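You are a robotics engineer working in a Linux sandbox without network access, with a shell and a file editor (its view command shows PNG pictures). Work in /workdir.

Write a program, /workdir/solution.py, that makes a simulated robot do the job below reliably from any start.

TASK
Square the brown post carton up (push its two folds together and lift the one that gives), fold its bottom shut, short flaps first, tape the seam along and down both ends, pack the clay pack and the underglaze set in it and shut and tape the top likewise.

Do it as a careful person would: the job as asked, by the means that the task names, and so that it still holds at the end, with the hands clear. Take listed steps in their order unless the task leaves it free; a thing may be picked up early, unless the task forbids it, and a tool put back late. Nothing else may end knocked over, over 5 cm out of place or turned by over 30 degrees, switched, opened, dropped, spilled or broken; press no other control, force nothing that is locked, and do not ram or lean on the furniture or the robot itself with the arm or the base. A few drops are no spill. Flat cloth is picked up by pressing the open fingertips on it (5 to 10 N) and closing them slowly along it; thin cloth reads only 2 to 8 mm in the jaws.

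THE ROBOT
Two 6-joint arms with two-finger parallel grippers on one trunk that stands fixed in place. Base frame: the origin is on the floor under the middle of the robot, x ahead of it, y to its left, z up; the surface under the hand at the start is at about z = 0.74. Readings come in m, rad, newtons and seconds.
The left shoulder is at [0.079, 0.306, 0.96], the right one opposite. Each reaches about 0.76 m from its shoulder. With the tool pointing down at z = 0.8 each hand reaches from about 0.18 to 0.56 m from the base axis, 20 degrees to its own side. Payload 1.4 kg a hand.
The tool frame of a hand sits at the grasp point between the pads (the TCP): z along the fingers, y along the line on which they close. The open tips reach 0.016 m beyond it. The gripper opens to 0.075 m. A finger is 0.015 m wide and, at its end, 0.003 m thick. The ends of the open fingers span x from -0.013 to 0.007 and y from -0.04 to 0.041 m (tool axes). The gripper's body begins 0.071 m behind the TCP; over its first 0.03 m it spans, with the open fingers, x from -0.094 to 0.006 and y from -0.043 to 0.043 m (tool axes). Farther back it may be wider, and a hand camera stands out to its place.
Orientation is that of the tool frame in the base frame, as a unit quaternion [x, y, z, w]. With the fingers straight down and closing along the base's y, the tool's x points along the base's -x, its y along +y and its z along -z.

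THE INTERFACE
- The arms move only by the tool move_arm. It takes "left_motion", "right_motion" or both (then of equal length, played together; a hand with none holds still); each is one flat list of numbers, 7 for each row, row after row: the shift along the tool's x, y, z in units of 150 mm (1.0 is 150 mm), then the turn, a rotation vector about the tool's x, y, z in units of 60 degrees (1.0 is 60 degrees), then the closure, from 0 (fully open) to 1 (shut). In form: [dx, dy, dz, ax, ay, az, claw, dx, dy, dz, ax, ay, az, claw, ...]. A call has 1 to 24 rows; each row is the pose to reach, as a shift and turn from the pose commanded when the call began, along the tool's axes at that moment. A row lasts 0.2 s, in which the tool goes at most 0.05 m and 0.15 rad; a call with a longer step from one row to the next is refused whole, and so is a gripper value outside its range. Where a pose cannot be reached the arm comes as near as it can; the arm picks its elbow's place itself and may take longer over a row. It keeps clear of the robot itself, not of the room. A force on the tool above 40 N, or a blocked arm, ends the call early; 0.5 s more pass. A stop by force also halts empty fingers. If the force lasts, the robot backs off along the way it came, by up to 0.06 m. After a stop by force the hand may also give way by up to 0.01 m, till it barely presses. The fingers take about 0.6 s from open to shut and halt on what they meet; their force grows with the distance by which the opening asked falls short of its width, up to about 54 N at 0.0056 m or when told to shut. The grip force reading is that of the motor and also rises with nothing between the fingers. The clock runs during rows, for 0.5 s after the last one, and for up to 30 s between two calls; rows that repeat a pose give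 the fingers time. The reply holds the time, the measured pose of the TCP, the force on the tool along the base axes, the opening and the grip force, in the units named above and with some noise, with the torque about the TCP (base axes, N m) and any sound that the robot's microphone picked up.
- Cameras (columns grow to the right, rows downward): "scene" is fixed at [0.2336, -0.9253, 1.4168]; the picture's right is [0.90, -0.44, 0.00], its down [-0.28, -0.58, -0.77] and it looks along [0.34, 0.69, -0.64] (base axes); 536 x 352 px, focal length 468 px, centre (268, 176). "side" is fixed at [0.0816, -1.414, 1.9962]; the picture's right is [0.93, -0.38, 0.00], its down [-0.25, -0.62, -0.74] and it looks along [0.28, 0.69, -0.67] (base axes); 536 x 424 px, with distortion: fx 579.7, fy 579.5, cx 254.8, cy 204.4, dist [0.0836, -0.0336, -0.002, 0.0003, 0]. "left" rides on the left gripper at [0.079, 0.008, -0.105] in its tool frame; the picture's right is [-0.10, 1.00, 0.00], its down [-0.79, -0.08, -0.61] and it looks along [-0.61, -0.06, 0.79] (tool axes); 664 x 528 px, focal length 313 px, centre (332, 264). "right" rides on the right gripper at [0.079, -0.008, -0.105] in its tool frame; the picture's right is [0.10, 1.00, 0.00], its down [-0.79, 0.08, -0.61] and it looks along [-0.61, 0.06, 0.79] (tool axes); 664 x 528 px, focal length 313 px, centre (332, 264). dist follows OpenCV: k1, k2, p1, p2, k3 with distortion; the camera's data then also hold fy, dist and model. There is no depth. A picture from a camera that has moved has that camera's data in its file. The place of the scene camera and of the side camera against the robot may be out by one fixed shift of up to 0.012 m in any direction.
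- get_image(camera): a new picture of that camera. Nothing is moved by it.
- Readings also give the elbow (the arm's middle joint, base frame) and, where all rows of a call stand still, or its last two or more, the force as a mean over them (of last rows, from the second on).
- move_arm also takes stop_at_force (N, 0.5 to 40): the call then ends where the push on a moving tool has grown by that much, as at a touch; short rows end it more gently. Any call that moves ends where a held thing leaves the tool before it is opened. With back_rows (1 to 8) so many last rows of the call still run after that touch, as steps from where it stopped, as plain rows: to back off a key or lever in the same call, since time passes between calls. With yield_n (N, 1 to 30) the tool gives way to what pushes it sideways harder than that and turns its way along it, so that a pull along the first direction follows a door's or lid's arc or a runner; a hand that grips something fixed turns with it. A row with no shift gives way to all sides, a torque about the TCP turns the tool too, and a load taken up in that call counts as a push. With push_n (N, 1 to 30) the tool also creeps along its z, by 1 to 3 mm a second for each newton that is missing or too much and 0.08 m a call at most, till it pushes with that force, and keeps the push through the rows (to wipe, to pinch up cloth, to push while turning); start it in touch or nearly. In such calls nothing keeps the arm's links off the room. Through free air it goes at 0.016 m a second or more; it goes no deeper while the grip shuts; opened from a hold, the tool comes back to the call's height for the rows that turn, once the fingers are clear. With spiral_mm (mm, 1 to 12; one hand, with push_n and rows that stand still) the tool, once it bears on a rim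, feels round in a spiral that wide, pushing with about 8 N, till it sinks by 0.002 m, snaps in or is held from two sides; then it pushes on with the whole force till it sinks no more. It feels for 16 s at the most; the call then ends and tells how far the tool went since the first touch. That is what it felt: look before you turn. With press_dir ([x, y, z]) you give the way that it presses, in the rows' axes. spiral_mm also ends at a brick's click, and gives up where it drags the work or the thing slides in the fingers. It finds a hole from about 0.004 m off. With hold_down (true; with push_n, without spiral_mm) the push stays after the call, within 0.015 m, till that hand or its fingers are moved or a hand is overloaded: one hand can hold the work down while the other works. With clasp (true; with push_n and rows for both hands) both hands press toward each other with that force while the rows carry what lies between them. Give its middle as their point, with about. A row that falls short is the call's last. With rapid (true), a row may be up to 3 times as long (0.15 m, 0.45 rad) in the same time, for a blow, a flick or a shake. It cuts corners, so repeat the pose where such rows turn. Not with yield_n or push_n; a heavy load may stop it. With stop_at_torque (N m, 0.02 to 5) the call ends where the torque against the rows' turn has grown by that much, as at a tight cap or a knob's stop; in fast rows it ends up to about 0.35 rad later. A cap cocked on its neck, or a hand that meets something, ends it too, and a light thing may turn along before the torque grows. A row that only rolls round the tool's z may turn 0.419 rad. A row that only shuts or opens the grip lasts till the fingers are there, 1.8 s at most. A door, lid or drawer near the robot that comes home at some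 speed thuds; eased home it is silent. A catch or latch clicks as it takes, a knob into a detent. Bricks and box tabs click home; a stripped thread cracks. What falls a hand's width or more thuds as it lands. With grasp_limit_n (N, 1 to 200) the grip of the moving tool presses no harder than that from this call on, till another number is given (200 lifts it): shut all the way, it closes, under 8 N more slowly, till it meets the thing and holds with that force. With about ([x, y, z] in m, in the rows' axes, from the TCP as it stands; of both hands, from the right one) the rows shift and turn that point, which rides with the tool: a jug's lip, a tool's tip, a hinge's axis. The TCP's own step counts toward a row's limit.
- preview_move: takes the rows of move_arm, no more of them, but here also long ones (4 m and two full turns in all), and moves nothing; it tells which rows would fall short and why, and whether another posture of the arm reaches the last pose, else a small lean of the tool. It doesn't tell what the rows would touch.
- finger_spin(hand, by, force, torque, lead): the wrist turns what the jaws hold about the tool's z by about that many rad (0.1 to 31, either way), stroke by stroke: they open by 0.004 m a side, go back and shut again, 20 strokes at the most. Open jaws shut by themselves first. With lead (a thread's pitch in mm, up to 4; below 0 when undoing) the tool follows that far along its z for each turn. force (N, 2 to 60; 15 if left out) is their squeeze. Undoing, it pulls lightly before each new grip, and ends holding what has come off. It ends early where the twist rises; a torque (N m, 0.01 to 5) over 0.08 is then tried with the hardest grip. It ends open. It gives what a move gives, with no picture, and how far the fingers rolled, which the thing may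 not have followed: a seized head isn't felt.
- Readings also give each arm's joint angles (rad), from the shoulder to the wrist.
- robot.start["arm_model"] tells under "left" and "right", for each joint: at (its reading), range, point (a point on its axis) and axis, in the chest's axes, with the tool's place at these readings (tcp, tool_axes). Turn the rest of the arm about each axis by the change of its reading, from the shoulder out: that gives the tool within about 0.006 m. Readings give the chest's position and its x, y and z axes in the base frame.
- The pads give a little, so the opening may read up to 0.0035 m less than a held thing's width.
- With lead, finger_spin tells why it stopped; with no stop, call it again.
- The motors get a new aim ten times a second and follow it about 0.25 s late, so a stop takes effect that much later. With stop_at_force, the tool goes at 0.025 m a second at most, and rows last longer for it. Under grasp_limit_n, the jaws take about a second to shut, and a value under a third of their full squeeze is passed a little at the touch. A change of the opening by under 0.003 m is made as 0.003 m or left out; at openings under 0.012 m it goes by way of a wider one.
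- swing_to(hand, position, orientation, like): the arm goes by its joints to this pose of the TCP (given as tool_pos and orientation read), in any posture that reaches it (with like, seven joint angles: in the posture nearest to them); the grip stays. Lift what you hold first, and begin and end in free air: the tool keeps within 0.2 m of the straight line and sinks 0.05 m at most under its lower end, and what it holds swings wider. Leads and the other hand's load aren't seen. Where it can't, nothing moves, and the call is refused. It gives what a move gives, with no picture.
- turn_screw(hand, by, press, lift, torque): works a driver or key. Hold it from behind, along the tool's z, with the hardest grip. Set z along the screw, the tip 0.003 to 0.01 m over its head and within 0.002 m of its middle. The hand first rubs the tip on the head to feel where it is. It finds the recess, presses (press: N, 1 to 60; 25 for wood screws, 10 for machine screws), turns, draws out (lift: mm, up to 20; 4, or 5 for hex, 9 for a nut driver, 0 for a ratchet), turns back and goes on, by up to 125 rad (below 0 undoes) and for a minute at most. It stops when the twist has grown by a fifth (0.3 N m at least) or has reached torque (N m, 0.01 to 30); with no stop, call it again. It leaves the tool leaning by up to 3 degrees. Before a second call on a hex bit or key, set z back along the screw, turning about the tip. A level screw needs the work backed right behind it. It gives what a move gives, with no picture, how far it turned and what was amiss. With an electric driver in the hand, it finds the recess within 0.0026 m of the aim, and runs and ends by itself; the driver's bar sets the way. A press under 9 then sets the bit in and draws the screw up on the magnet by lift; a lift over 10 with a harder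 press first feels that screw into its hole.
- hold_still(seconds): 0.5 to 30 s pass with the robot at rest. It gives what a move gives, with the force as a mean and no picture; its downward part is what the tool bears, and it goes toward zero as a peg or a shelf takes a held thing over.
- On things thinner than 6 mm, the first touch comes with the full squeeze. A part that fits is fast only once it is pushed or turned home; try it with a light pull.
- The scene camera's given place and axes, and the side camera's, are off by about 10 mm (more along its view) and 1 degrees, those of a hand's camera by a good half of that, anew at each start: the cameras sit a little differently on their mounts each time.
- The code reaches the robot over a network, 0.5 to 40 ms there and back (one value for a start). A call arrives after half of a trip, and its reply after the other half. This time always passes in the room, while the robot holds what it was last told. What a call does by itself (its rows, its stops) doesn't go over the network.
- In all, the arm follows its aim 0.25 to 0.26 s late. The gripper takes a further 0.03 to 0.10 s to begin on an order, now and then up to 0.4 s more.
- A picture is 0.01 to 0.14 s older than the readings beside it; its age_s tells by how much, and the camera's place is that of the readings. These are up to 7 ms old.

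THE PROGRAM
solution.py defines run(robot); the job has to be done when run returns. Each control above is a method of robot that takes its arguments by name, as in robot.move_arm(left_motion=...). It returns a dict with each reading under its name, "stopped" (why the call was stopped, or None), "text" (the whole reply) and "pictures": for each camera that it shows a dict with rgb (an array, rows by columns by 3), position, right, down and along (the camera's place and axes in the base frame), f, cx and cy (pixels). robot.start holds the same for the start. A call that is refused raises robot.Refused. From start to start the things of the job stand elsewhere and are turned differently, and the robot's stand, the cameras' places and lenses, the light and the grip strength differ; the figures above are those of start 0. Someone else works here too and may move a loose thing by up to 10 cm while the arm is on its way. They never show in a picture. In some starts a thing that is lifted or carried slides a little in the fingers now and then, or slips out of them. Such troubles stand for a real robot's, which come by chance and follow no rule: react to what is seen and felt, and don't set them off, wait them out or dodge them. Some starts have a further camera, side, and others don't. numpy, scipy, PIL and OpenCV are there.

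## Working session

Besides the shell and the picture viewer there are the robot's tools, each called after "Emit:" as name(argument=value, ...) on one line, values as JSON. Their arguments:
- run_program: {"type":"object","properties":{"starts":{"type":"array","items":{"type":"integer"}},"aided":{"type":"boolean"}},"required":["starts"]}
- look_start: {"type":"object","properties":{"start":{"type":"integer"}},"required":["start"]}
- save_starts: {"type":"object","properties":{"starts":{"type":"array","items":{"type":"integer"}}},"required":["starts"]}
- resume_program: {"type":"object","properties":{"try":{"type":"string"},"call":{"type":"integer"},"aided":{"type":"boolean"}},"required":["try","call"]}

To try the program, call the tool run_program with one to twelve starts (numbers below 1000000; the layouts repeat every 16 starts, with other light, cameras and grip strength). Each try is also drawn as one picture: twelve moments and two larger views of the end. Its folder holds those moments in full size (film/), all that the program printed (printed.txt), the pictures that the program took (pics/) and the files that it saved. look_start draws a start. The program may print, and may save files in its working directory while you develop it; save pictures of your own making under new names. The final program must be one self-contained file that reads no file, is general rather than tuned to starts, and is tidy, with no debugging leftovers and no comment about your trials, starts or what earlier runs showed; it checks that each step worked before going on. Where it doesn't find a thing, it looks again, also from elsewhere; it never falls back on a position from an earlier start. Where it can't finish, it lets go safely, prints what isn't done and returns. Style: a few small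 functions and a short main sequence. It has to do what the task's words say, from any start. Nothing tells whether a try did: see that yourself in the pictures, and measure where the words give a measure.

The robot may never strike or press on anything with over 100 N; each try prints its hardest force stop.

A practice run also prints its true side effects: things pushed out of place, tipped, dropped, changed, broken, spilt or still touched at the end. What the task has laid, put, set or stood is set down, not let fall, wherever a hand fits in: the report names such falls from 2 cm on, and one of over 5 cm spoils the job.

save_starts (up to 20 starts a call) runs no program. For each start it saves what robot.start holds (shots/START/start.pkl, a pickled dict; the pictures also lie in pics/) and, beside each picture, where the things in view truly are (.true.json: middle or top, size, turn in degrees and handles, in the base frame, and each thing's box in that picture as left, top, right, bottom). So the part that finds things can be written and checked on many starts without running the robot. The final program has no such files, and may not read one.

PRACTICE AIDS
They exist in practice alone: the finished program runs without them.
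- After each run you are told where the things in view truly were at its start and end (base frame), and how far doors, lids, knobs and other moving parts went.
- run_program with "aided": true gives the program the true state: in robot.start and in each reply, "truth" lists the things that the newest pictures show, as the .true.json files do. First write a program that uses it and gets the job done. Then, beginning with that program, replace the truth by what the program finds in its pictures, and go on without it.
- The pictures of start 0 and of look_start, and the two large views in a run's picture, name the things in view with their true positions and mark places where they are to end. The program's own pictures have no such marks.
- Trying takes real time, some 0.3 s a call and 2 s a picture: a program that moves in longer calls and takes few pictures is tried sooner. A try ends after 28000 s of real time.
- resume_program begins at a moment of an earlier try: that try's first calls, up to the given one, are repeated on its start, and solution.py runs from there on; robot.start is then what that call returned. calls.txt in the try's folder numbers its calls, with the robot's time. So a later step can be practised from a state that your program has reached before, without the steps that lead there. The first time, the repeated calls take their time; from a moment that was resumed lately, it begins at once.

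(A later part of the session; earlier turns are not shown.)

```bash
cd /workdir; cat src/p4_find.py src/p6_square.py src/p9_pack.py
```

```text
def find_table(bot, views):
    """Learn the table's grey in each camera, and where its edges are."""
    for arm in bot.arms:
        spots = [(view, view.project(GRID[60:110:2, 60:280:2])) for view in views if view.arm is arm]
        colours = np.vstack([sample(view.rgb, at)[sample(view.free, at) > 0] for view, at in spots])
        arm.grey = np.median(colours[colours[:, 2] > 0.85 * colours[:, 0]], 0)
    top = (share(views, [view.mask(GREY) for view in views], GRID) > 0.6).astype(np.uint8)
    _, parts, sizes, _ = cv2.connectedComponentsWithStats(cv2.morphologyEx(top, cv2.MORPH_OPEN, np.ones((3, 3))))
    top = (parts > 0) & (sizes[parts, -1] > 600)
    bot.front = GRID[top.sum(1) > 50, 0, 0].min()
    x, y, _ = GRID.transpose(2, 0, 1)
    ys = y[0, (top & (x < bot.front + 0.25)).sum(0) > 12]
    bot.left_edge = ys.max()
    bot.table = (x > bot.front) & (x < bot.front + 0.4) & (y > min(ys.min(), ys.max() - 1.1)) & (y < ys.max())


def match(thing, views, guesses, spread, **limits):
    """Take the best fit from some guessed poses; tell whether there is one."""
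    found, before = [], (thing.T, thing.joints)
    for thing.T in guesses:
        if thing.fit(views, spread, **limits):
            found.append((thing.filled + thing.sharp, thing.T, thing.joints))
        thing.T, thing.joints = before
    if found:
        thing.adopt(*max(found, key=lambda fit: fit[0])[1:])
    return bool(found)


def find(thing, views, guesses, bends=(), **limits):
    if not match(thing, views, guesses, [0.045, 0.045, 0, 0, 0, 0.6, *bends], **limits):
        raise Trouble(f"the {thing.name} was not found")


def take_in(bot, views):
    """Learn the arms' errors, the table and the places of the things from the survey's pictures."""
    bot.carton, bot.gun = Carton(), Gun()
    bot.packs = [Pack("clay pack", [0.1, 0.052, 0.034], GREEN, 3), Pack("underglaze set", [0.12, 0.045, 0.036], PURPLE, 1.5)]
    calibration, found = Calibration(bot, views), []
    find_table(bot, views)
    for things, yaws in ([bot.carton], [-90]), ([bot.gun, *bot.packs], [0, 30, 120, 240]):
        for thing in things:
            guesses = thing.seek(views, bot.table, [level(thing.T[:3, 3], yaw) for yaw in rad(yaws)])
            find(thing, views, guesses, least_sharp=0.3)
        found += things
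        for reach in 5, 3:
            calibration.refine(found, [Marks(thing, views, thing.T, thing.joints, reach) for thing in found], reach / 4)
    bot.gun.home = bot.gun.T


def get_bearings(bot):
    for turn in 0, -0.1, 0.1:
        try:
            return take_in(bot, survey(bot, turn))
        except Trouble as trouble:
            print(f"looking round: {trouble}")
    raise Trouble("the things were not found")


EYES = (0.28, 0.25, 0.31), (0.42, 0.3, 0.33), (0.24, 0.15, 0.36)


def gaze(arm, target, eye):
    """The joint angles from which the hand's camera sees the target, from high up on its own side."""
    eye = np.array([eye[0], -arm.side * np.clip(eye[1] - arm.side * target[1], 0.15, 0.5), eye[2]])
    way = unit(target - eye)
    return arm.reach(tip(eye, way + 0.2 * unit(np.cross(way, np.cross(way, Z))), -Z))


def look(bot, thing, bends=(), guesses=()):
    """Find a thing anew, first where it should be, then on the whole table; bends tell how unsure its joints are."""
    thing.views, guesses, middle = [], guesses or [thing.T], thing.middle
    arms = [arm for arm in bot.arms if -arm.side * middle[1] > -0.1 - 2 * thing.radius]

    def glance(arms, target, eye):
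        for arm in arms:
            arm.claw = 0.0
        with suppress(Trouble):
            bot.swing({arm: gaze(arm, target, eye) for arm in arms})
        thing.views += [View(arm) for arm in arms]

    def search():
        find(thing, thing.views, guesses + thing.seek(thing.views, bot.table, thing.rests() or guesses), bends)

    for eye in EYES:
        glance(arms, middle, eye)
        if thing.sure and match(thing, thing.views, guesses, [0.02, 0.02, 0, 0, 0, 0.3, *bends]):
            return
    with suppress(Trouble):
        return search()
    for y, eye in zip((0.25, 0, -0.25), EYES):
        glance(bot.arms, np.array([bot.front + 0.2, y, 0]), eye)
    search()


# ---------------------------------------------------------------- making room and squaring up

def flat_spot(bot):
    return level([max(0.47, bot.front + 0.15), max(bot.gun.T[1, 3] + 0.44, -0.025), 0], -np.pi / 2)


def berths(bot):
    """The two places in the table's near left corner where the packs wait, lying crosswise."""
    return [level([bot.front + depth, min(bot.left_edge - 0.065, 0.33), 0], np.pi / 2) for depth in (0.055, 0.15)]


def parked(bot, pack):
    return abs(wrap(heading(pack.T) - np.pi / 2, np.pi)) < rad(15) and any(norm((B - pack.T)[:2, 3]) < 0.025 for B in berths(bot))


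def camera_left(pack, place):
    """The place, or the same turned end for end, so that the hand which holds the pack has its camera to the left."""
    return max(place, place @ level(0 * Z, np.pi), key=lambda P: (P @ pack.hand)[1, 0])


def park(bot, pack):
    """Move a pack to a berth; from out of reach, first draw it nearer."""
    arm, other = bot.left, next(p for p in bot.packs if p is not pack)
    grasp = best_grasp(arm, pack, pack.grasps(8, 15, 25, 35))
    if arm.margin(pack.T @ grasp) < -0.05:
        nearer = 0.11 * unit((arm.base[:3, 3] - pack.T[:3, 3]) * [1, 1, 0])
        return steer(bot, pack.T, moved(pack.T, nearer), {arm: pack.size * Z / 2 - 0.06 * nearer @ pack.T[:3, :3]}, 4.5)
    berth = max(berths(bot), key=lambda B: norm((B - other.T)[:2, 3]))
    pick(arm, pack, grasp)
    carry(arm, camera_left(pack, moved(berth, pack.size * Z / 2)), 0.07)


def make_room(bot):
    """Put the packs aside and slide the flat carton to where both hands reach it."""
    carton, spot = bot.carton, flat_spot(bot)

    def slide():
        steer(bot, carton.frame, spot, {bot.left: [-0.06, -0.02, 0.007], bot.right: [0.2, -0.02, 0.011]}, 5)
        carton.T = spot @ inv(carton.frame) @ carton.T

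    for pack in sorted(bot.packs, key=lambda p: -p.T[1, 3]):
        until(bot, lambda: parked(bot, pack), lambda: park(bot, pack), lambda: look(bot, pack),
              f"moving the {pack.name} aside", 5)
    look(bot, carton)
    until(bot, lambda: near(carton.frame, spot, 0.025, rad(7)), slide, lambda: look(bot, carton), "sliding the carton")


def lift_fold(bot, furthest, seconds):
    """Hold the left fold's layer down by its flap, lift the right fold and push it toward the left one."""
    left, right, F = bot.left, bot.right, bot.carton.frame

    def holder(v, z):
        return F @ tip([0.02, v, z], [0.1, 0.66, -0.75], -X)

    def lifter(u, z):
        return F @ tip([u, -0.025, z], [-0.55, 0.3, -0.75], -Y)

    def arc(angle):
        return lifter(0.11 + 0.13 * np.cos(angle) + 0.005 * np.sin(angle), 0.003 + 0.125 * np.sin(angle) - 0.01 * np.cos(angle))

    left.claw = right.claw = 1.0
    travel(bot, {left: holder(-0.14, 0.03), right: lifter(0.278, 0.03)}, 0.22)
    rest = touch_down(bot, {left: holder(-0.14, 0), right: lifter(0.278, 0)})
    zl, zr = (put(rest[arm], TIPS)[2] for arm in bot.arms)
    for v in np.linspace(-0.138, -0.118, 5):
        bot.settle({left: holder(v, zl + 0.0045)})
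    left.move(holder(-0.118, zl + 0.0015), force=-9 * Z)
    bot.settle({right: lifter(0.275, zr + 0.001)})
    right.move(lifter(0.245, zr + 0.001), step=0.005)
    way = [arc(angle) for angle in np.linspace(rad(10), furthest, 14)]
    right.move(*way, step=0.01)
    bot.wait(seconds)
    right.move(*way[:4:-1], lifter(0.28, 0.12), step=0.02)
    left.move(holder(-0.125, 0.015), holder(-0.18, 0.06), step=0.015)
    bot.move({arm: [raised(arm.T, 0.24)] for arm in bot.arms})


def square_up(bot):
    """Open the carton into a tube. Folded card springs back, so it is bent well past square."""
    carton, furthest = bot.carton, rad(138)

    def bend():
        nonlocal furthest
        if carton.joints[carton.WALL] > rad(60):
            furthest = min(furthest + rad(89) - carton.joints[carton.WALL], rad(155))
        lift_fold(bot, furthest, 20)
        carton.joints[carton.WALL] = rad(85)

    until(bot, lambda: carton.joints[carton.WALL] > rad(86), bend, lambda: look(bot, carton, [0.6]), "squaring the carton up", 6)


# ---------------------------------------------------------------- packing

def stow(bot, pack, v):
    """Lower a pack into the carton along a long wall. The hand only fits in with its camera to the left."""
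    arm, F = bot.left, bot.carton.frame
    if not parked(bot, pack):
        return park(bot, pack)
    pick(arm, pack, best_grasp(arm, pack, [G for G in pack.grasps(8) if abs(put(G, TIPS)[0]) < 0.001]))
    place = camera_left(pack, F @ pose([0.014, v, 0.007 + pack.size[2] / 2]) @ tilt(-2.5 * v))
    travel(bot, {arm: moved(place @ pack.hand, 0.2 * Z)}, 0.22)
    bot.settle({arm: moved(place @ pack.hand, 0.18 * Z)})
    set_down(arm, place, 1 - (pack.width + 0.012) / 0.075)
    arm.move(moved(arm.T, 0.17 * Z), step=0.02)


def inside(bot, pack):
    """Look down into the carton, twice if need be, and tell whether the pack is there."""
    arm, F = bot.left, bot.carton.frame
    floor = put(F, np.stack(np.meshgrid(np.arange(-0.1, 0.1, 0.005), np.arange(-0.065, 0.065, 0.005), [0.04]), -1)[:, :, 0])
    arm.claw = 0.0
    for u in -0.02, 0.06:
        bot.swing({arm: arm.reach(F @ tip([u, 0, 0.23], [-4 * u, 0, -1], -X))})
        view = View(arm)
        if share([view], [pack.mask(view)], floor).mean() > 0.02:
            return True
    return False


def pack_in(bot, pack, v):
    def check():
        look(bot, bot.carton)
        pack.packed = inside(bot, pack)
        if not pack.packed:
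            look(bot, pack)

    pack.packed = False
    look(bot, pack)
    until(bot, lambda: pack.packed, lambda: stow(bot, pack, v), check, f"packing the {pack.name}", 5)


def fill(bot):
    for pack, v in zip(bot.packs, (-0.03, 0.032)):
        pack_in(bot, pack, v)


def bottom_up(bot):
    stand_up(bot, work_spot(bot, -0.03), top_up=False)


def turn_over(bot):
    stand_up(bot, work_spot(bot, 0.02), top_up=True)


STEPS = [("finding the things", get_bearings), ("making room", make_room), ("squaring the carton up", square_up),
         ("standing it bottom up", bottom_up), ("folding its bottom shut", shut_flaps), ("taping its bottom", tape_seam),
         ("turning it over", turn_over), ("packing it", fill), ("folding its top shut", shut_flaps),
         ("taping its top", tape_seam), ("putting the tape gun back", tidy_gun)]


def run(robot):
    bot = Bot(robot)
    for k, (_, step) in enumerate(STEPS):
        try:
            step(bot)
        except Trouble as trouble:
            print(f"Stopped: {trouble}. Not done: {', '.join(what for what, _ in STEPS[k:])}.")
            withdraw(bot)
            return
    with suppress(Trouble):
        bot.swing({arm: HOME for arm in bot.arms})
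    print("The carton is packed, shut and taped.")
```

```bash
cd /workdir; cat src/p1_core.py
```

```text
"""Square up, shut, pack and tape a post carton with two soft arms and their hand cameras.

Places are in the base frame with heights counted from the table top. On the carton, u runs
along the seam to the robot's right and v runs away from the robot.
"""
from contextlib import suppress
from itertools import combinations

import cv2
import numpy as np
from scipy.optimize import least_squares
from scipy.spatial.transform import Rotation

X, Y, Z = np.eye(3)
rad, norm, inv = np.radians, np.linalg.norm, np.linalg.inv


class Trouble(Exception):
    """Something did not go as planned."""


# ---------------------------------------------------------------- geometry

def unit(v):
    return np.asarray(v, float) / norm(v, axis=-1, keepdims=True)


def rot(v):
    return cv2.Rodrigues(np.asarray(v, float))[0]


def pose(p, R=np.eye(3)):
    T = np.eye(4)
    T[:3, :3], T[:3, 3] = R, p
    return T


def screw(x):
    """The pose for a shift and a rotation vector."""
    return pose(x[:3], rot(x[3:6]))


def between(A, B):
    """The shift and the rotation vector that lead from A to B, in A's axes."""
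    D = inv(A) @ B
    return np.r_[D[:3, 3], Rotation.from_matrix(D[:3, :3]).as_rotvec()]


def put(T, points):
    return points @ T[:3, :3].T + T[:3, 3]


def moved(T, shift):
    return pose(shift) @ T


def level(p, yaw):
    return pose(p, rot(yaw * Z))


def heading(T):
    return np.arctan2(T[1, 0], T[0, 0])


def blend(A, B, part):
    """The pose part of the way from A to B."""
    return A @ screw(between(A, B) * part)


def near(A, B, shift, turn):
    d = between(A, B)
    return norm(d[:3]) < shift and norm(d[3:]) < turn


def wrap(angle, period=2 * np.pi):
    return (angle + period / 2) % period - period / 2


def tip(p, along, x):
    """The tool pose with the fingertips at p, pointing along a direction."""
    z = unit(along)
    y = unit(np.cross(z, x))
    return pose(p - 0.016 * z, np.column_stack([np.cross(y, z), y, z]))


# ---------------------------------------------------------------- arms

LOW = np.array([-2.52, -1.47, 0.64, -1.47, 0.10, -1.99])
HIGH = np.array([2.95, 1.99, 2.99, 1.47, 3.04, 1.99])
UPPER, FORE, ELBOW_BEND = 0.264, 0.2523, 0.2402
STIFFNESS = np.array([80, 80, 80, 10, 10, 10.0])
FLEX = np.array([0.0012, 0.0012, 0.0012, 0.008, 0.010, 0.012])
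FRICTION = np.array([0.0035, 0.0105, 0.0075, 0.0045, 0.0055, 0.0045])
HAND_WEIGHT, HAND_MIDDLE = np.array([0, 22, 8, 7, 8, 10.0]), np.array([-0.032, 0, -0.096])
TABLE, TIPS, MID_POSTURE = 0.738 * Z, 0.016 * Z, rad([0, 18, 90, 72, 90, 0])


class Arm:
    """One arm. `read` and `sent` are motor angles; `q` and `T` are the true angles and tool pose."""

    def __init__(self, bot, name, side):
        self.bot, self.name, self.side = bot, name, side
        self.shoulder = np.array([0.06, -0.3 * side, 0.96])
        self.claw, self.load, self.holds = 0.0, (0.0, TIPS), None
        self.set_errors(np.zeros(18))
        self.update(bot.robot.start)
        self.sent = self.read
        picture = bot.robot.start["pictures"][name]
        axes = np.column_stack([picture[k] for k in ("right", "down", "along")])
        self.mount = inv(moved(self.chain(self.read)[0], self.shoulder)) @ pose(picture["position"], axes)

    def set_errors(self, x):
        """Take the zero errors of the joints, and the errors of the shoulder's and camera's place.

        In a middle posture the tool is where it is read: the offset makes up for the joints' errors there.
        """
        self.zero, self.skew = x[:6], screw(x[12:])
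        self.offset = (self.chain(MID_POSTURE)[0] - self.chain(MID_POSTURE + self.bend(MID_POSTURE))[0])[:3, 3]
        self.base = moved(screw(x[6:12]), self.shoulder - TABLE + self.offset)

    def update(self, reply):
        self.read = np.delete(reply[self.name + "_joint angles"], 2)
        self.width = reply[self.name + "_width"]

    @property
    def q(self):
        return self.read + self.bend(self.read)

    @property
    def T(self):
        return self.place(self.q)

    def chain(self, q):
        """The tool pose seen from the shoulder, and the Jacobian."""
        turn, aside, roll = self.side * np.array([q[0], np.pi / 2 - q[4], q[5]])
        out, n = np.array([[np.cos(turn), np.sin(turn), 0], [-np.sin(turn), np.cos(turn), 0]])
        upper, fore, hand = (np.sin(t) * out + np.cos(t) * Z for t in np.cumsum(q[1:4]) - [0, ELBOW_BEND, 0])
        joints = np.cumsum([0 * Z, 0.02 * out, UPPER * upper, FORE * fore, 0.074 * hand, 0 * Z], 0)
        z, x0 = np.cos(aside) * hand + np.sin(aside) * n, np.cross(n, hand)
        x = np.cos(roll) * x0 + np.sin(roll) * np.cross(z, x0)
        p = joints[-1] + 0.1663 * z + 0.044 * x
        axes = np.array([self.side * Z, n, n, n, self.side * x0, self.side * z])
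        return pose(p, np.column_stack([x, np.cross(z, x), z])), np.c_[np.cross(axes, p - joints), axes].T

    def place(self, q):
        return self.base @ self.chain(q)[0]

    def camera(self, read):
        return self.place(read + self.bend(read)) @ self.mount @ self.skew

    def angles(self, T):
        """The joint angles for a tool pose, whether or not they are in range."""
        x, _, z, p = (inv(self.base) @ T)[:3].T
        wrist = p - 0.1663 * z - 0.044 * x
        out = unit(wrist * [1, 1, 0])
        n, pitch = np.cross(Z, out), np.arctan2(-z[2], z @ out)
        hand = np.cos(pitch) * out - np.sin(pitch) * Z
        w, x0 = wrist - 0.074 * hand - 0.02 * out, np.cross(n, hand)
        stretch = (w @ w - UPPER**2 - FORE**2) / (2 * UPPER * FORE)
        elbow = np.arccos(np.clip(stretch, -1, 1)) - max(stretch - 1, 0)
        lift = np.arctan2(w @ out, w[2]) - np.arctan2(FORE * np.sin(elbow), UPPER + FORE * np.cos(elbow))
        turn, aside = np.arctan2(out[1], out[0]), np.arcsin(z @ n)
        roll = np.arctan2(np.cross(x0, x) @ z, x0 @ x)
        return np.array([self.side * turn, lift, elbow + ELBOW_BEND, pitch + np.pi / 2 - lift - elbow - ELBOW_BEND,
                         np.pi / 2 - self.side * aside, self.side * roll])

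    def margin(self, T):
        """How far the pose is from the end of a joint, in truth or by the readings; below zero it is out of reach."""
        q = np.array([self.angles(moved(T, self.offset)), self.angles(T) - self.zero])
        return min((q - LOW).min(), (HIGH - q).min())

    def within(self, T, low, high):
        """Joint angles in a range that put the fingertips where T has them, leaning as little as need be."""
        def miss(q):
            return between(T @ pose(TIPS), self.place(q) @ pose(TIPS)) * np.repeat([1, 0.02], 3)

        fits = [least_squares(miss, np.clip(q, low + 1e-3, high - 1e-3), bounds=(low, high)) for q in (self.angles(T), self.q)]
        return min(fits, key=lambda fit: fit.cost).x

    def reach(self, T):
        if self.margin(T) >= 0:
            return self.angles(T)
        T = moved(self.place(self.within(moved(T, self.offset), LOW, HIGH)), -self.offset)
        return self.within(T, LOW + self.zero, HIGH + self.zero)

    def torque(self, q, force, at):
        """The joint torques that give a force at a point of the tool."""
        T, J = self.chain(q)
        return J.T @ np.r_[force, np.cross(T[:3, :3] @ at, force)]

    def bend(self, q):
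        """True less read joint angles."""
        weight, middle = self.load
        return self.zero + FLEX * (HAND_WEIGHT * self.torque(q, -Z, HAND_MIDDLE) + self.torque(q, -weight * Z, middle))

    def order(self, q, force=0 * Z):
        """The motor angles that hold the soft arm at q while its fingertips, or the tape gun's roller, push with a force."""
        weight, middle = self.load
        at = put(inv(self.holds.hand), Gun.ROLLER) if isinstance(self.holds, Gun) else TIPS
        return (q - self.bend(q) + self.torque(q, weight * Z, middle) / STIFFNESS
                + self.torque(q, force, at) * (1 / STIFFNESS + FLEX))

    def lead(self, qs, force=0 * Z):
        """Motor angles that draw the arm through qs against the friction in its joints."""
        drag, orders = np.zeros(6), []
        for before, q in zip([self.q, *qs], qs):
            drag = np.clip(drag + 4 * (q - before), -FRICTION, FRICTION)
            orders.append(self.order(q, force) + drag)
        return orders

    def short_of(self, T):
        return norm(put(T, TIPS) - put(self.T, TIPS))

    def spring(self, T):
        """The force that holds the fingertips back from where T has them."""
        J = np.array([self.torque(self.q, e, TIPS) for e in (X, Y, Z)])
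        return np.linalg.solve(J / STIFFNESS @ J.T, put(T, TIPS) - put(self.T, TIPS))

    def move(self, *poses, force=0 * Z, step=0.04):
        self.bot.move({self: poses}, {self: force}, step)

    def grip(self, claw, limit=200):
        self.claw = claw
        self.bot.send({self: [self.sent] * 6}, grasp_limit_n=limit)

    def droops(self, order):
        """Whether the loaded tool would hang so far from its aim that move_arm takes the arm for blocked."""
        off = (self.place(order + self.zero) - self.chain(order)[0])[:3, 3] + TABLE - self.shoulder
        return self.holds and norm(off - 0.01 * self.load[0] * Z) > 0.06

    def aim(self, order):
        """Tell the motors outright where to be."""
        self.sent = np.clip(order, LOW, HIGH)
        T = moved(self.chain(self.sent)[0], self.shoulder)
        return self.bot.call("swing_to", hand=self.name, position=T[:3, 3].tolist(),
                             orientation=Rotation.from_matrix(T[:3, :3]).as_quat().tolist(),
                             like=np.insert(self.sent, 2, 0).tolist())


class Bot:
    """Both arms."""

    def __init__(self, robot):
        self.robot, self.heard_snap = robot, False
        self.arms = self.left, self.right = Arm(self, "left", -1), Arm(self, "right", 1)

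    def call(self, tool, **args):
        try:
            reply = getattr(self.robot, tool)(**args)
        except self.robot.Refused as refusal:
            raise Trouble(str(refusal)) from refusal
        for arm in self.arms:
            arm.update(reply)
        self.heard_snap |= "snap" in reply["text"]
        return reply

    def wait(self, seconds):
        self.call("hold_still", seconds=seconds)

    def heed(self, reply):
        """A call that is cut short resets the motors' aims: set them anew. Arms that merely gave way go on."""
        if reply["stopped"] or "out of reach" in reply["text"]:
            gave_way = "blocked" in reply["text"] and all(
                near(arm.place(arm.read), arm.place(arm.sent), 0.12, 0.4) for arm in self.arms)
            for arm in self.arms:
                arm.aim(arm.sent if gave_way else arm.order(arm.q))
            if not gave_way:
                raise Trouble(reply["stopped"] or "a hand could not get there")

    def play(self, arms, rows, **options):
        """Play rows of motor angles, one for each arm."""
        if not options and any(arm.droops(q) for arm, q in zip(arms, rows[-1])):
            for row in rows:
                for arm, q in zip(arms, row):
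                    if norm(q - arm.sent) > 0.005:
                        self.heed(arm.aim(q))
            return
        motions = {}
        for arm, qs in zip(arms, np.swapaxes(rows, 0, 1)):
            steps = [between(arm.place(arm.sent), arm.place(q)) / np.repeat([0.15, rad(60)], 3) for q in qs]
            motions[arm.name + "_motion"] = np.c_[steps, np.full(len(qs), arm.claw)].ravel().tolist()
        reply = self.call("move_arm", **motions, **options)
        for arm, q in zip(arms, rows[-1]):
            arm.sent = q
        self.heed(reply)

    def send(self, orders, **options):
        """Go through motor angles, given for each arm in equal numbers, in rows and calls that are short enough."""
        goals = list(np.clip(np.stack(list(orders.values()), 1), LOW - 0.04, HIGH + 0.04))
        while goals:
            rows = [np.array([arm.sent for arm in orders])]
            while goals and len(rows) <= 24:
                if all(near(arm.place(a), arm.place(b), 0.049, 0.145) for arm, a, b in zip(orders, rows[-1], goals[0])):
                    rows.append(goals.pop(0))
                else:
                    goals.insert(0, (rows[-1] + goals[0]) / 2)
            self.play(list(orders), rows[1:], **options)

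    def move(self, ways, forces=None, step=0.04):
        """Take each arm in straight lines through its poses, pushing with its force."""
        qs, now = {arm: [] for arm in ways}, [arm.T for arm in ways]
        for goals in zip(*ways.values()):
            shift, turn = norm([between(A, B).reshape(2, 3) for A, B in zip(now, goals)], axis=2).max(0)
            n = int(max(shift / step, turn / min(0.12, 6 * step))) + 1
            for arm, A, B in zip(ways, now, goals):
                qs[arm] += [arm.reach(blend(A, B, k / n)) for k in range(1, n + 1)]
            now = goals
        self.send({arm: arm.lead(qs[arm], (forces or {}).get(arm, 0 * Z)) for arm in ways})

    def swing(self, goals):
        """Take each arm by its joints through free air to its angles."""
        n = int(max(abs(q - arm.q).max() for arm, q in goals.items()) / 0.1) + 1
        ease = np.minimum(np.arange(1, n + 2) / n, 1)[:, None]
        self.send({arm: arm.lead(arm.q + ease * (q - arm.q)) for arm, q in goals.items()})

    def settle(self, goals, step=0.04):
        """Move to poses and then work off what friction leaves of the way, unless something blocks it."""
        self.move({arm: [T] for arm, T in goals.items()}, step=step)
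        for _ in range(3):
            orders = {}
            for arm, T in goals.items():
                q = arm.reach(T)
                if 0.001 < arm.short_of(arm.place(q)) < 0.015:
                    lag, miss = arm.sent - arm.order(arm.q), q - arm.q
                    fresh = np.clip(4 * miss, -FRICTION, FRICTION)
                    orders[arm] = [arm.order(q) + np.where((lag - fresh) * np.sign(miss) > 0, lag, fresh)]
            if orders:
                self.send(orders)
```

```bash
cd /workdir; cat src/p3_vision.py
```

```text
# ---------------------------------------------------------------- fitting shapes to pictures

GRID = np.stack(np.meshgrid(np.arange(0.15, 0.85, 0.004), np.arange(-0.9, 0.6, 0.004), [0], indexing="ij"), -1)[:, :, 0]


def sample(image, at, mode=cv2.INTER_LINEAR):
    return cv2.remap(image, at.astype(np.float32), None, mode)


def share(views, masks, points):
    """For each point, the share of the pictures that have it in their mask."""
    hits = seen = 0.0
    for view, mask in zip(views, masks):
        at = view.project(points)
        hits, seen = hits + sample(mask & view.free, at, cv2.INTER_NEAREST), seen + sample(view.free, at, cv2.INTER_NEAREST)
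    return hits / np.maximum(seen, min(len(views), 2))


def block(low, high):
    """The six faces of a box."""
    corners = np.array([[(low, high)[i >> k & 1][k] for k in range(3)] for i in range(8)], float)
    return corners[[[0, 2, 3, 1], [4, 5, 7, 6], [0, 1, 5, 4], [2, 6, 7, 3], [0, 4, 6, 2], [1, 3, 7, 5]]]


def sides(faces):
    return np.stack([faces, np.roll(faces, -1, 1)], 2).reshape(-1, 2, 3)


def hidden(points, faces, eye):
    """Which points lie behind one of the faces."""
    a, b = faces[:, 1] - faces[:, 0], faces[:, 3] - faces[:, 0]
    M = inv(np.stack([a, b, np.cross(a, b)], 2))
    start, way = np.einsum("fij,fj->fi", M, eye - faces[:, 0]), np.einsum("fij,pj->pfi", M, points - eye)
    t = -start[:, 2] / (way[..., 2] + 1e-12)
    inside = (abs(start[:, :2] + t[..., None] * way[..., :2] - 0.5) < 0.5).all(2)
    return (inside & (t > 0) & (t < 1 - 0.002 / norm(points - eye, axis=1)[:, None])).any(1)


def nearest_edges(view, points, along, reach):
    """Where the picture has an edge across from each point, its normal, its weight, and whether it is in view."""
    at = view.project(points)
    way = unit(view.project(points + 0.01 * along) - at + 1e-9)
    normal, s = way[:, ::-1] * [1, -1], np.arange(-reach - 1.5, reach + 2)
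    line = at[:, None] + s[:, None] * normal[:, None]
    step = norm(np.diff(sum(sample(view.tone, line + k * way[:, None]) for k in (-2, 0, 2)) / 3, axis=1), axis=2)
    a, b, c, s = step[:, :-2], step[:, 1:-1], step[:, 2:], s[2:-1] - 0.5
    peak = (b >= a) & (b >= c)
    best = np.arange(len(at)), (peak * np.minimum(b, 0.12) * np.exp(-(s / reach)**2)).argmax(1)
    shift = (s + np.clip(0.5 * (a - c) / np.minimum(a - 2 * b + c, -1e-6), -0.5, 0.5))[best]
    in_view = sample(view.free, line, cv2.INTER_NEAREST).min(1)
    return at + shift[:, None] * normal, normal, in_view * (peak * np.clip(b / 0.04 - 0.25, 0, 1))[best], in_view


class Marks:
    """Points on a thing's edges, each paired with the nearest edge in the pictures."""

    def __init__(self, thing, views, T, joints, reach):
        ends, faces = put(T, thing.edges(joints)), put(T, thing.faces(joints))
        counts = np.maximum(norm(ends[:, 1] - ends[:, 0], axis=1) / 0.006, 1).astype(int)
        self.thing, self.views, self.edge = thing, views, np.repeat(np.arange(len(counts)), counts)
        self.part = np.concatenate([(np.arange(n) + 0.5) / n for n in counts])[:, None]
        points, along = self.points(T, joints), (ends[:, 1] - ends[:, 0])[self.edge]
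        self.shown = [~hidden(points, faces, view.C[:3, 3]) for view in views]
        self.at, self.normals, self.weights, self.in_view = map(np.concatenate, zip(*(
            nearest_edges(view, points[k], along[k], reach) for view, k in zip(views, self.shown))))

    def points(self, T, joints):
        a, b = put(T, self.thing.edges(joints))[self.edge].swapaxes(0, 1)
        return a + self.part * (b - a)

    def misses(self, T, joints):
        points = self.points(T, joints)
        at = np.vstack([view.project(points[k]) for view, k in zip(self.views, self.shown)])
        return ((at - self.at) * self.normals).sum(1)


class Thing:
    """A thing with a pose T, the angles of its joints, and a body of four-sided faces."""
    joints, least_fill, sure = np.zeros(0), 0.4, True

    @property
    def middle(self):
        return put(self.T, self.painted(self.joints)).mean((0, 1))

    def painted(self, joints):
        """The faces that have the thing's colour."""
        return self.faces(joints)

    def rests(self):
        """The ways in which the thing may lie after a fall."""
        return []

    def adopt(self, T, joints):
        self.T, self.joints, self.sure = T, joints, True

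    def rested(self, T):
        """The pose let down onto the table."""
        return moved(T, -put(T, self.faces(self.joints))[..., 2].min() * Z)

    def edges(self, joints):
        return sides(self.faces(joints))

    def changed(self, x):
        """The pose and the joints after a shift, a turn about the middle and a change of the joints."""
        return pose(self.T[:3, 3] + x[:3], rot(x[3:6]) @ self.T[:3, :3]), self.joints + x[6:]

    def mask(self, view):
        return cv2.morphologyEx(view.mask(self.colour), cv2.MORPH_CLOSE, np.ones((9, 9)))

    def cover(self, x, views, masks):
        """How many pixels of the silhouettes have the thing's colour, and how many there are."""
        T, joints = self.changed(x)
        faces, hits, area = put(T, self.painted(joints)), 0, 1
        for view, (mask, free) in zip(views, masks):
            inside = np.zeros_like(mask)
            for face in ((view.project(faces) - 1) / 3 * 16).astype(np.int32):
                cv2.fillConvexPoly(inside, face, 1, shift=4)
            hits, area = hits + cv2.countNonZero(inside & mask), area + cv2.countNonZero(inside & free)
        return hits, area

    def overlap(self, views, masks, spread):
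        """The change that lays the silhouettes best on the thing's colour."""
        def score(x):
            hits, area = self.cover(x, views, masks)
            return hits - 0.6 * self.least_fill * area - 3 * norm(x / (spread + 1e-9))**2

        rng, x = np.random.default_rng(0), 0 * spread
        best = score(x)
        for size in np.geomspace(1, 0.02, 200 * np.count_nonzero(spread)):
            trial = np.clip(x + size * spread * rng.normal(size=len(x)) * (rng.random(len(x)) < 0.5), -2.5 * spread, 2.5 * spread)
            if (better := score(trial)) > best:
                x, best = trial, better
        return x

    def snap(self, views, start, spread):
        """The change that lays the edges best on those of the pictures, and the share that then fit."""
        def misses(x):
            return marks.misses(*self.changed(start + x * spread))

        x = 0 * start
        for reach in (8, 5, 3, 2):
            marks = Marks(self, views, *self.changed(start + x * spread), reach)
            x = solve(misses, x, 0.1 * marks.weights, [reach / 4] * 4)
        return start + x * spread, marks.weights @ (abs(misses(x)) < 1.5) / (marks.in_view.sum() + 20)

    def fit(self, views, spread, least_sharp=0.41):
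        """Fit the thing to the pictures near where it is thought to be; tell whether it is there."""
        spread = np.pad(spread, (0, 6 + len(self.joints) - len(spread)))
        few, fits = views[::len(views) // 12 | 1], []
        masks = [((self.mask(view) & view.free)[1::3, 1::3], view.free[1::3, 1::3]) for view in few]
        for start in 0 * spread, self.overlap(few, masks, spread):
            x, sharp = self.snap(views, start, spread / 3)
            fits.append((np.divide(*self.cover(x, few, masks)), sharp, x))
        self.filled, self.sharp, x = max(fits, key=lambda fit: fit[0] + fit[1])
        if self.filled < self.least_fill or self.sharp < least_sharp:
            return False
        self.T, self.joints = self.changed(x)
        return True

    def seek(self, views, table, guesses):
        """The guessed poses, moved to where the pictures show most of the thing's colour on the table."""
        masks, poses, before = [self.mask(view) for view in views], [], self.T
        for self.T in guesses:
            votes = cv2.GaussianBlur(share(views, masks, GRID + self.middle * Z) * table, (0, 0), self.radius / 0.004)
            poses.append(moved(self.T, GRID.reshape(-1, 3)[votes.argmax()] - self.middle * [1, 1, 0]))
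        self.T = before
        return poses


class Pack(Thing):
    radius, squeeze = 0.02, 25

    def __init__(self, name, size, colour, weight):
        self.name, self.size, self.colour, self.weight = name, np.array(size), colour, weight
        self.T = pose(size[2] / 2 * Z)

    def adopt(self, T, joints):
        """A pack on its side counts as a narrower and taller one."""
        if T[2, 2] < 0.5:
            self.size = self.size[[0, 2, 1]]
        super().adopt(level(T[:3, 3], heading(T)), joints)

    def faces(self, joints):
        return block(-self.size / 2, self.size / 2)

    def rests(self):
        return [self.rested(level(0 * Z, yaw) @ pose(0 * Z, rot(roll * X))) for roll in rad([0, 90]) for yaw in rad([0, 60, 120])]

    def mask(self, view):
        mask = cv2.morphologyEx(view.mask(self.colour), cv2.MORPH_OPEN, np.ones((3, 3)))
        label = view.mask(WHITE) & cv2.dilate(mask, np.ones((25, 25)))
        mask = cv2.morphologyEx(mask | label, cv2.MORPH_CLOSE, np.ones((19, 19)))
        for patch in cv2.findContours(mask, cv2.RETR_EXTERNAL, cv2.CHAIN_APPROX_SIMPLE)[0]:
            cv2.fillConvexPoly(mask, cv2.convexHull(patch), 1)
        return mask

    def grasps(self, *tilts):
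        """Tool poses across the pack, in its frame, that lean so many degrees toward the camera."""
        return [level(0 * Z, turn) @ tip([shift, 0, self.size[2] / 2 - 0.024], rot(-rad(tilt) * Y) @ -Z, -X)
                for turn in (0, np.pi) for tilt in tilts for shift in (0, -0.015, 0.015)]


def ring(radius, z):
    """Points round the tape gun's axle."""
    return np.array([[0.035, 0.0085, z] + radius * rot(turn * Z) @ X for turn in rad(np.arange(0, 360, 18))])


def disc(points):
    return points.reshape(4, -1, 3).swapaxes(0, 1)


class Gun(Thing):
    """The tape gun: x runs from the red handle to the roller, z along the axle from the side plate to the red hub."""
    name, colour, radius, weight, squeeze = "tape gun", RED, 0.04, 4.1, 200
    least_fill, size = 0.65, np.array([0.123, 0.022, 0.035])
    ROLLER, HANDLE = np.array([0.1415, -0.0505, 0]), block([-0.155, -0.027, -0.016], [-0.032, -0.006, 0.016])
    GRIP = block([-0.148, -0.025, -0.012], [-0.05, -0.008, 0.012])
    PLATE = np.array([[[-0.039, 0.02, -0.029], [0.067, 0.021, -0.029], [0.15, -0.058, -0.029], [-0.039, -0.037, -0.029]]])
    HUB, RIMS = ring(0.037, 0.027), np.array([ring(0.0545, 0.025), ring(0.0545, -0.025)])
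    BODY = np.vstack([HANDLE, PLATE, *map(disc, RIMS), np.hstack([sides(RIMS[:1]), sides(RIMS[1:])[:, ::-1]])])
    EDGES = np.vstack([sides(faces) for faces in (HANDLE, PLATE, RIMS, HUB[None])])

    def __init__(self):
        self.T = pose(0.029 * Z)

    @property
    def flat(self):
        return self.T[2, 2] > 0.7

    def faces(self, joints):
        return self.BODY

    def edges(self, joints):
        return self.EDGES

    def painted(self, joints):
        return np.vstack([self.HANDLE, disc(self.HUB)]) if self.flat else self.GRIP

    def lain(self, roll, slope, yaws):
        """Poses on the table, rolled about the handle and with the roller sloping up."""
        return [self.rested(pose(0 * Z, rot(rad(yaw) * Z) @ rot(-rad(slope) * Y) @ rot(rad(roll) * X))) for yaw in yaws]

    def rests(self):
        return [T for lie in ((0, 0), (180, 0), (90, 7), (-90, 21), (-90, -48)) for T in self.lain(*lie, range(0, 360, 45))]


class Carton(Thing):
    """The carton: x along the seam, y along the tube, z across it.

    Its joints are the angle between two walls, the four bottom flaps (toward -y) and the four top flaps.
    Of each four, the first and third are the long ones.
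    """
    name, colour, radius, least_fill = "carton", CARD, 0.08, 0.88
    WALL, BOTTOM, TOP = 0, np.arange(1, 5), np.arange(5, 9)

    def __init__(self):
        self.T, self.joints = level(0.078 * Z, -np.pi / 2), np.r_[rad(2), np.zeros(8)]

    @property
    def frame(self):
        """The frame of u, v and up, on the table under the carton."""
        return level(self.T[:3, 3] * [1, 1, 0], wrap(heading(self.T) + np.pi / 2, np.pi) - np.pi / 2)

    @property
    def lid(self):
        """The same axes, in the middle of the standing carton's upper face."""
        return level(put(self.T, 0.075 * np.cos(self.joints[0]) * X) + 0.0535 * Z, heading(self.frame))

    @property
    def top_up(self):
        return self.T[2, 1] > 0

    @property
    def upper(self):
        """The joints of the flaps that point up."""
        return self.TOP if self.top_up else self.BOTTOM

    @property
    def long_flaps(self):
        """Of these, the near and the far long one."""
        return self.upper[[0, 2] if self.T[0, 2] > 0 else [2, 0]]

    def faces(self, joints):
        slant = np.cos(joints[0]) * X + np.sin(joints[0]) * Z
        ways = np.array([X, slant, -X, -slant])[:, None]
        out = ways[..., ::-1] * [1, 0, -1]
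        corners = np.cumsum([[-0.11, 0, -0.075], 0.22 * X, 0.15 * slant, -0.22 * X, -0.15 * slant], 0)
        lines = np.stack([corners[:-1], corners[1:]], 1) + 0.003 * out + 0.0015 * ways * [[-1], [1]]
        half = np.array([0.0505, 0.047, 0.0505, 0.047])[:, None, None] * Y
        faces = [np.hstack([lines - half, (lines + half)[:, ::-1]])]
        for end, angles in ((-1, joints[self.BOTTOM]), (1, joints[self.TOP])):
            cos, sin = np.cos(angles)[:, None, None], np.sin(angles)[:, None, None]
            hinge = lines + end * half + 0.003 * (ways * [[1], [-1]] + (cos - 1) * out + sin * end * Y)
            faces.append(np.hstack([hinge, (hinge + 0.0762 * (cos * end * Y - sin * out))[:, ::-1]]))
        return np.vstack(faces)
```

```bash
cd /workdir; cat src/off.py src/o_v.py; ls runs/098_start32 | head -40; ls runs/098_start32/pics | wc -l; cat runs/098_start32/calls.txt | sed -n 108,116p | cut -c1-250; grep -n "^1[01][0-9] \|^15[0-9] " runs/098_start32/printed.txt | head; cat dev/lg.sh
```

```text
"""offline helpers"""
import glob, pickle, sys, time, os
import numpy as np
exec(''.join(open(f).read() for f in sorted(glob.glob('/workdir/src/p[0-9]_*.py'))))
np.set_printoptions(precision=4, suppress=True, linewidth=200)
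class Fake:
    def __init__(s, start): s.start = start
    def get_image(s, camera): return s.reply
def fakebot(start=None):
    return Bot(Fake(start or pickle.load(open('/workdir/shots/4/start.pkl', 'rb'))))
def loadviews(b, path, keepC=True):
    L, extra = pickle.load(open(path, 'rb')); out = []
    for d in L:
        r = dict(b.robot.start); r[d['hand'] + '_joint angles'] = np.insert(d['read'], 2, 0)
        r['pictures'] = {d['hand']: dict(rgb=cv2.imdecode(d['png'], 1), f=d['f'], cx=d['centre'][0] + .5, cy=d['centre'][1] + .5)}
        b.robot.reply = r; getattr(b, d['hand']).read = d['read']; v = View(getattr(b, d['hand'])); out.append(v)
        if keepC: v.C = d['C']
    return out
def save(ims, cols=3, sc=1.0):
    ims = [cv2.resize(i, None, fx=sc, fy=sc, interpolation=cv2.INTER_AREA if sc < 1 else cv2.INTER_CUBIC) for i in ims]
    h = max(i.shape[0] for i in ims); w = max(i.shape[1] for i in ims); cols = min(cols, len(ims))
    out = np.zeros((h * ((len(ims) + cols - 1) // cols), w * cols, 3), np.uint8)
    for k, i in enumerate(ims): out[k // cols * h:k // cols * h + i.shape[0], k % cols * w:k % cols * w + i.shape[1]] = i
    cv2.imwrite('/workdir/v/a.png', out[:, :, ::-1]); print(out.shape)
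def loadcal(path):
    start, T = pickle.load(open(path + '/survey.pkl', 'rb'))[1]
    b = fakebot(start); V = loadviews(b, path + '/survey.pkl'); Cs, E = pickle.load(open(path + '/cal.pk', 'rb'))
    for v, C in zip(V, Cs): v.C = C
    for a, e in zip(b.arms, E): a.zero, a.base, a.skew = e
    return b, V, T
def draw(v, *things):
    im = v.rgb.copy()
    for t in things:
        E = put(t.T, t.edges(t.joints)); F = put(t.T, t.faces(t.joints))
        P = np.vstack([np.linspace(a, b, int(norm(b - a) / 0.004) + 2) for a, b in E])
        for u in v.project(P[~hidden(P, F, v.C[:3, 3])]):
            if (u > 0).all() and (u < [663, 527]).all(): im[int(u[1] + .5), int(u[0] + .5)] = (0, 255, 255)
    return im
def desc(t): return f"{t.name[:6]} {(t.T[:3, 3] * 1000).round(1)} yaw {np.degrees(heading(t.T)):.1f} z-axis {np.degrees(t.T[:2, 2]).round(2)} {np.degrees(t.joints).round().astype(int) if len(t.joints) else ''}"
def things(b):
    b.things = b.carton, b.gun, *b.packs = Carton(), Gun(), Pack('clay', [.1, .052, .034], GREEN, 3), Pack('glaze', [.12, .045, .036], PURPLE, 2)
class OV(View):
    def __init__(s, d, n):
        s.__dict__.update(d); s.n = n; s.rgb = cv2.imdecode(d['png'], 1); s.free = cv2.imdecode(d['free'], 0); s.arm = type('A', (), dict(grey=d['grey'], name=d['hand'], side=1 if d['hand'] == 'right' else -1))
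        r, g, b = np.log(cv2.GaussianBlur(s.rgb.astype(np.float32), (0, 0), 0.7) + 25).transpose(2, 0, 1); s.tone = np.dstack([r - b, 2 * g - r - b, 0.2 * (r + g + b)])
def run_dir(r): return '/workdir/runs/' + r
def loadfits(r):
    V, F = pickle.load(open(run_dir(r) + '/views.pkl', 'rb')); return {n: OV(d, n) for n, d in V.items()}, F
def make(name, state):
    t = Carton() if name == 'carton' else Gun() if name == 'tape gun' else Pack(name, [.1, .052, .034], GREEN, 3) if 'clay' in name else Pack(name, [.12, .045, .036], PURPLE, 1.5)
    t.T, t.joints = state[0].copy(), state[1].copy(); return t
def tint(v, t):
    im = draw(v, t); m = t.mask(v); e = (m > 0) & (cv2.erode(m, np.ones((3, 3))) == 0); im[e] = (255, 255, 0); return im
def crop(v, t, im, n=330):
    c = v.project(t.T[:3, 3]); x, y = np.clip(c - n // 2, 0, [664 - n, 528 - n]).astype(int); return im[y:y + n, x:x + n]
def refit(V, f, spread=None):
    t = make(f[0], f[2]); r = t.fit([V[n] for n in f[1]], *([spread] if spread is not None else f[4])); print(f[1][-1], int(r), f'f{t.filled:.2f} s{t.sharp:.2f}', desc(t)); return t
DEV = True
import json
def loadsurvey(r, n=24):
    d = run_dir(r) + '/pics/'; fs = sorted(glob.glob(d + '*_left.json') + glob.glob(d + '*_right.json')); J = [json.load(open(f)) for f in fs]
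    b = fakebot(); out = []
    for f, j in list(zip(fs, J))[2:2 + n]:
        arm = getattr(b, f.split('_')[-1][:-5]); C = pose(np.array(j['position']) - 0.74 * Z, np.column_stack([j[k] for k in ('right', 'down', 'along')]))
        arm.read = arm.angles(moved(C @ inv(arm.mount), arm.offset + 0.74 * Z - TABLE))
        b.robot.reply = dict(pictures={arm.name: dict(rgb=cv2.imread(f[:-4] + 'png')[..., ::-1].copy(), f=j['f'], cx=j['cx'], cy=j['cy'])}); out.append(View(arm))
    return b, out
def cached(r):
    b, V = loadsurvey(r); Cs, G, b.table = pickle.load(open(f'/workdir/v/{r}.pk', 'rb'))
    for v, C in zip(V, Cs): v.C = C
    b.left.grey, b.right.grey = G
    return b, V
from off import *
r=sys.argv[1]; V,F=loadfits(r); ims=[]
for n in map(int,sys.argv[2:]):
    f=[f for f in F if n in f[1]]; v=V[n]
    ims.append(tint(v,make(f[0][0],f[0][3])) if f else v.rgb)
save(ims,3,0.75)
calls.txt
ck_bottom_up.pkl
ck_get_bearings.pkl
ck_make_room.pkl
ck_shut_flaps.pkl
ck_square_up.pkl
ck_strip0.pkl
ck_strip0_489.pkl
ck_tape_seam.pkl
ck_turn_over.pkl
film
film.png
log.txt
pics
printed.txt
solution.py
views.pkl
258
108 181.1 s move_arm
109 185.5 s move_arm
110 187.2 s move_arm
111 190.1 s move_arm
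112 192.4 s move_arm
113 193.2 s swing_to
114 193.9 s swing_to
115 195.6 s move_arm
116 196.8 s move_arm
#!/bin/bash
cat /workdir/runs/$1/log.txt | sed 's/bb=90 fb=90 lb=90 rb=90//; s/bt=90 ft=90 lt=90 rt=90//; s/  */ /g; s/gun err/g/; s/roller//; s/\[ /[/g; s/; the commanded pose.*//' | cut -c1-${2:-130}
```

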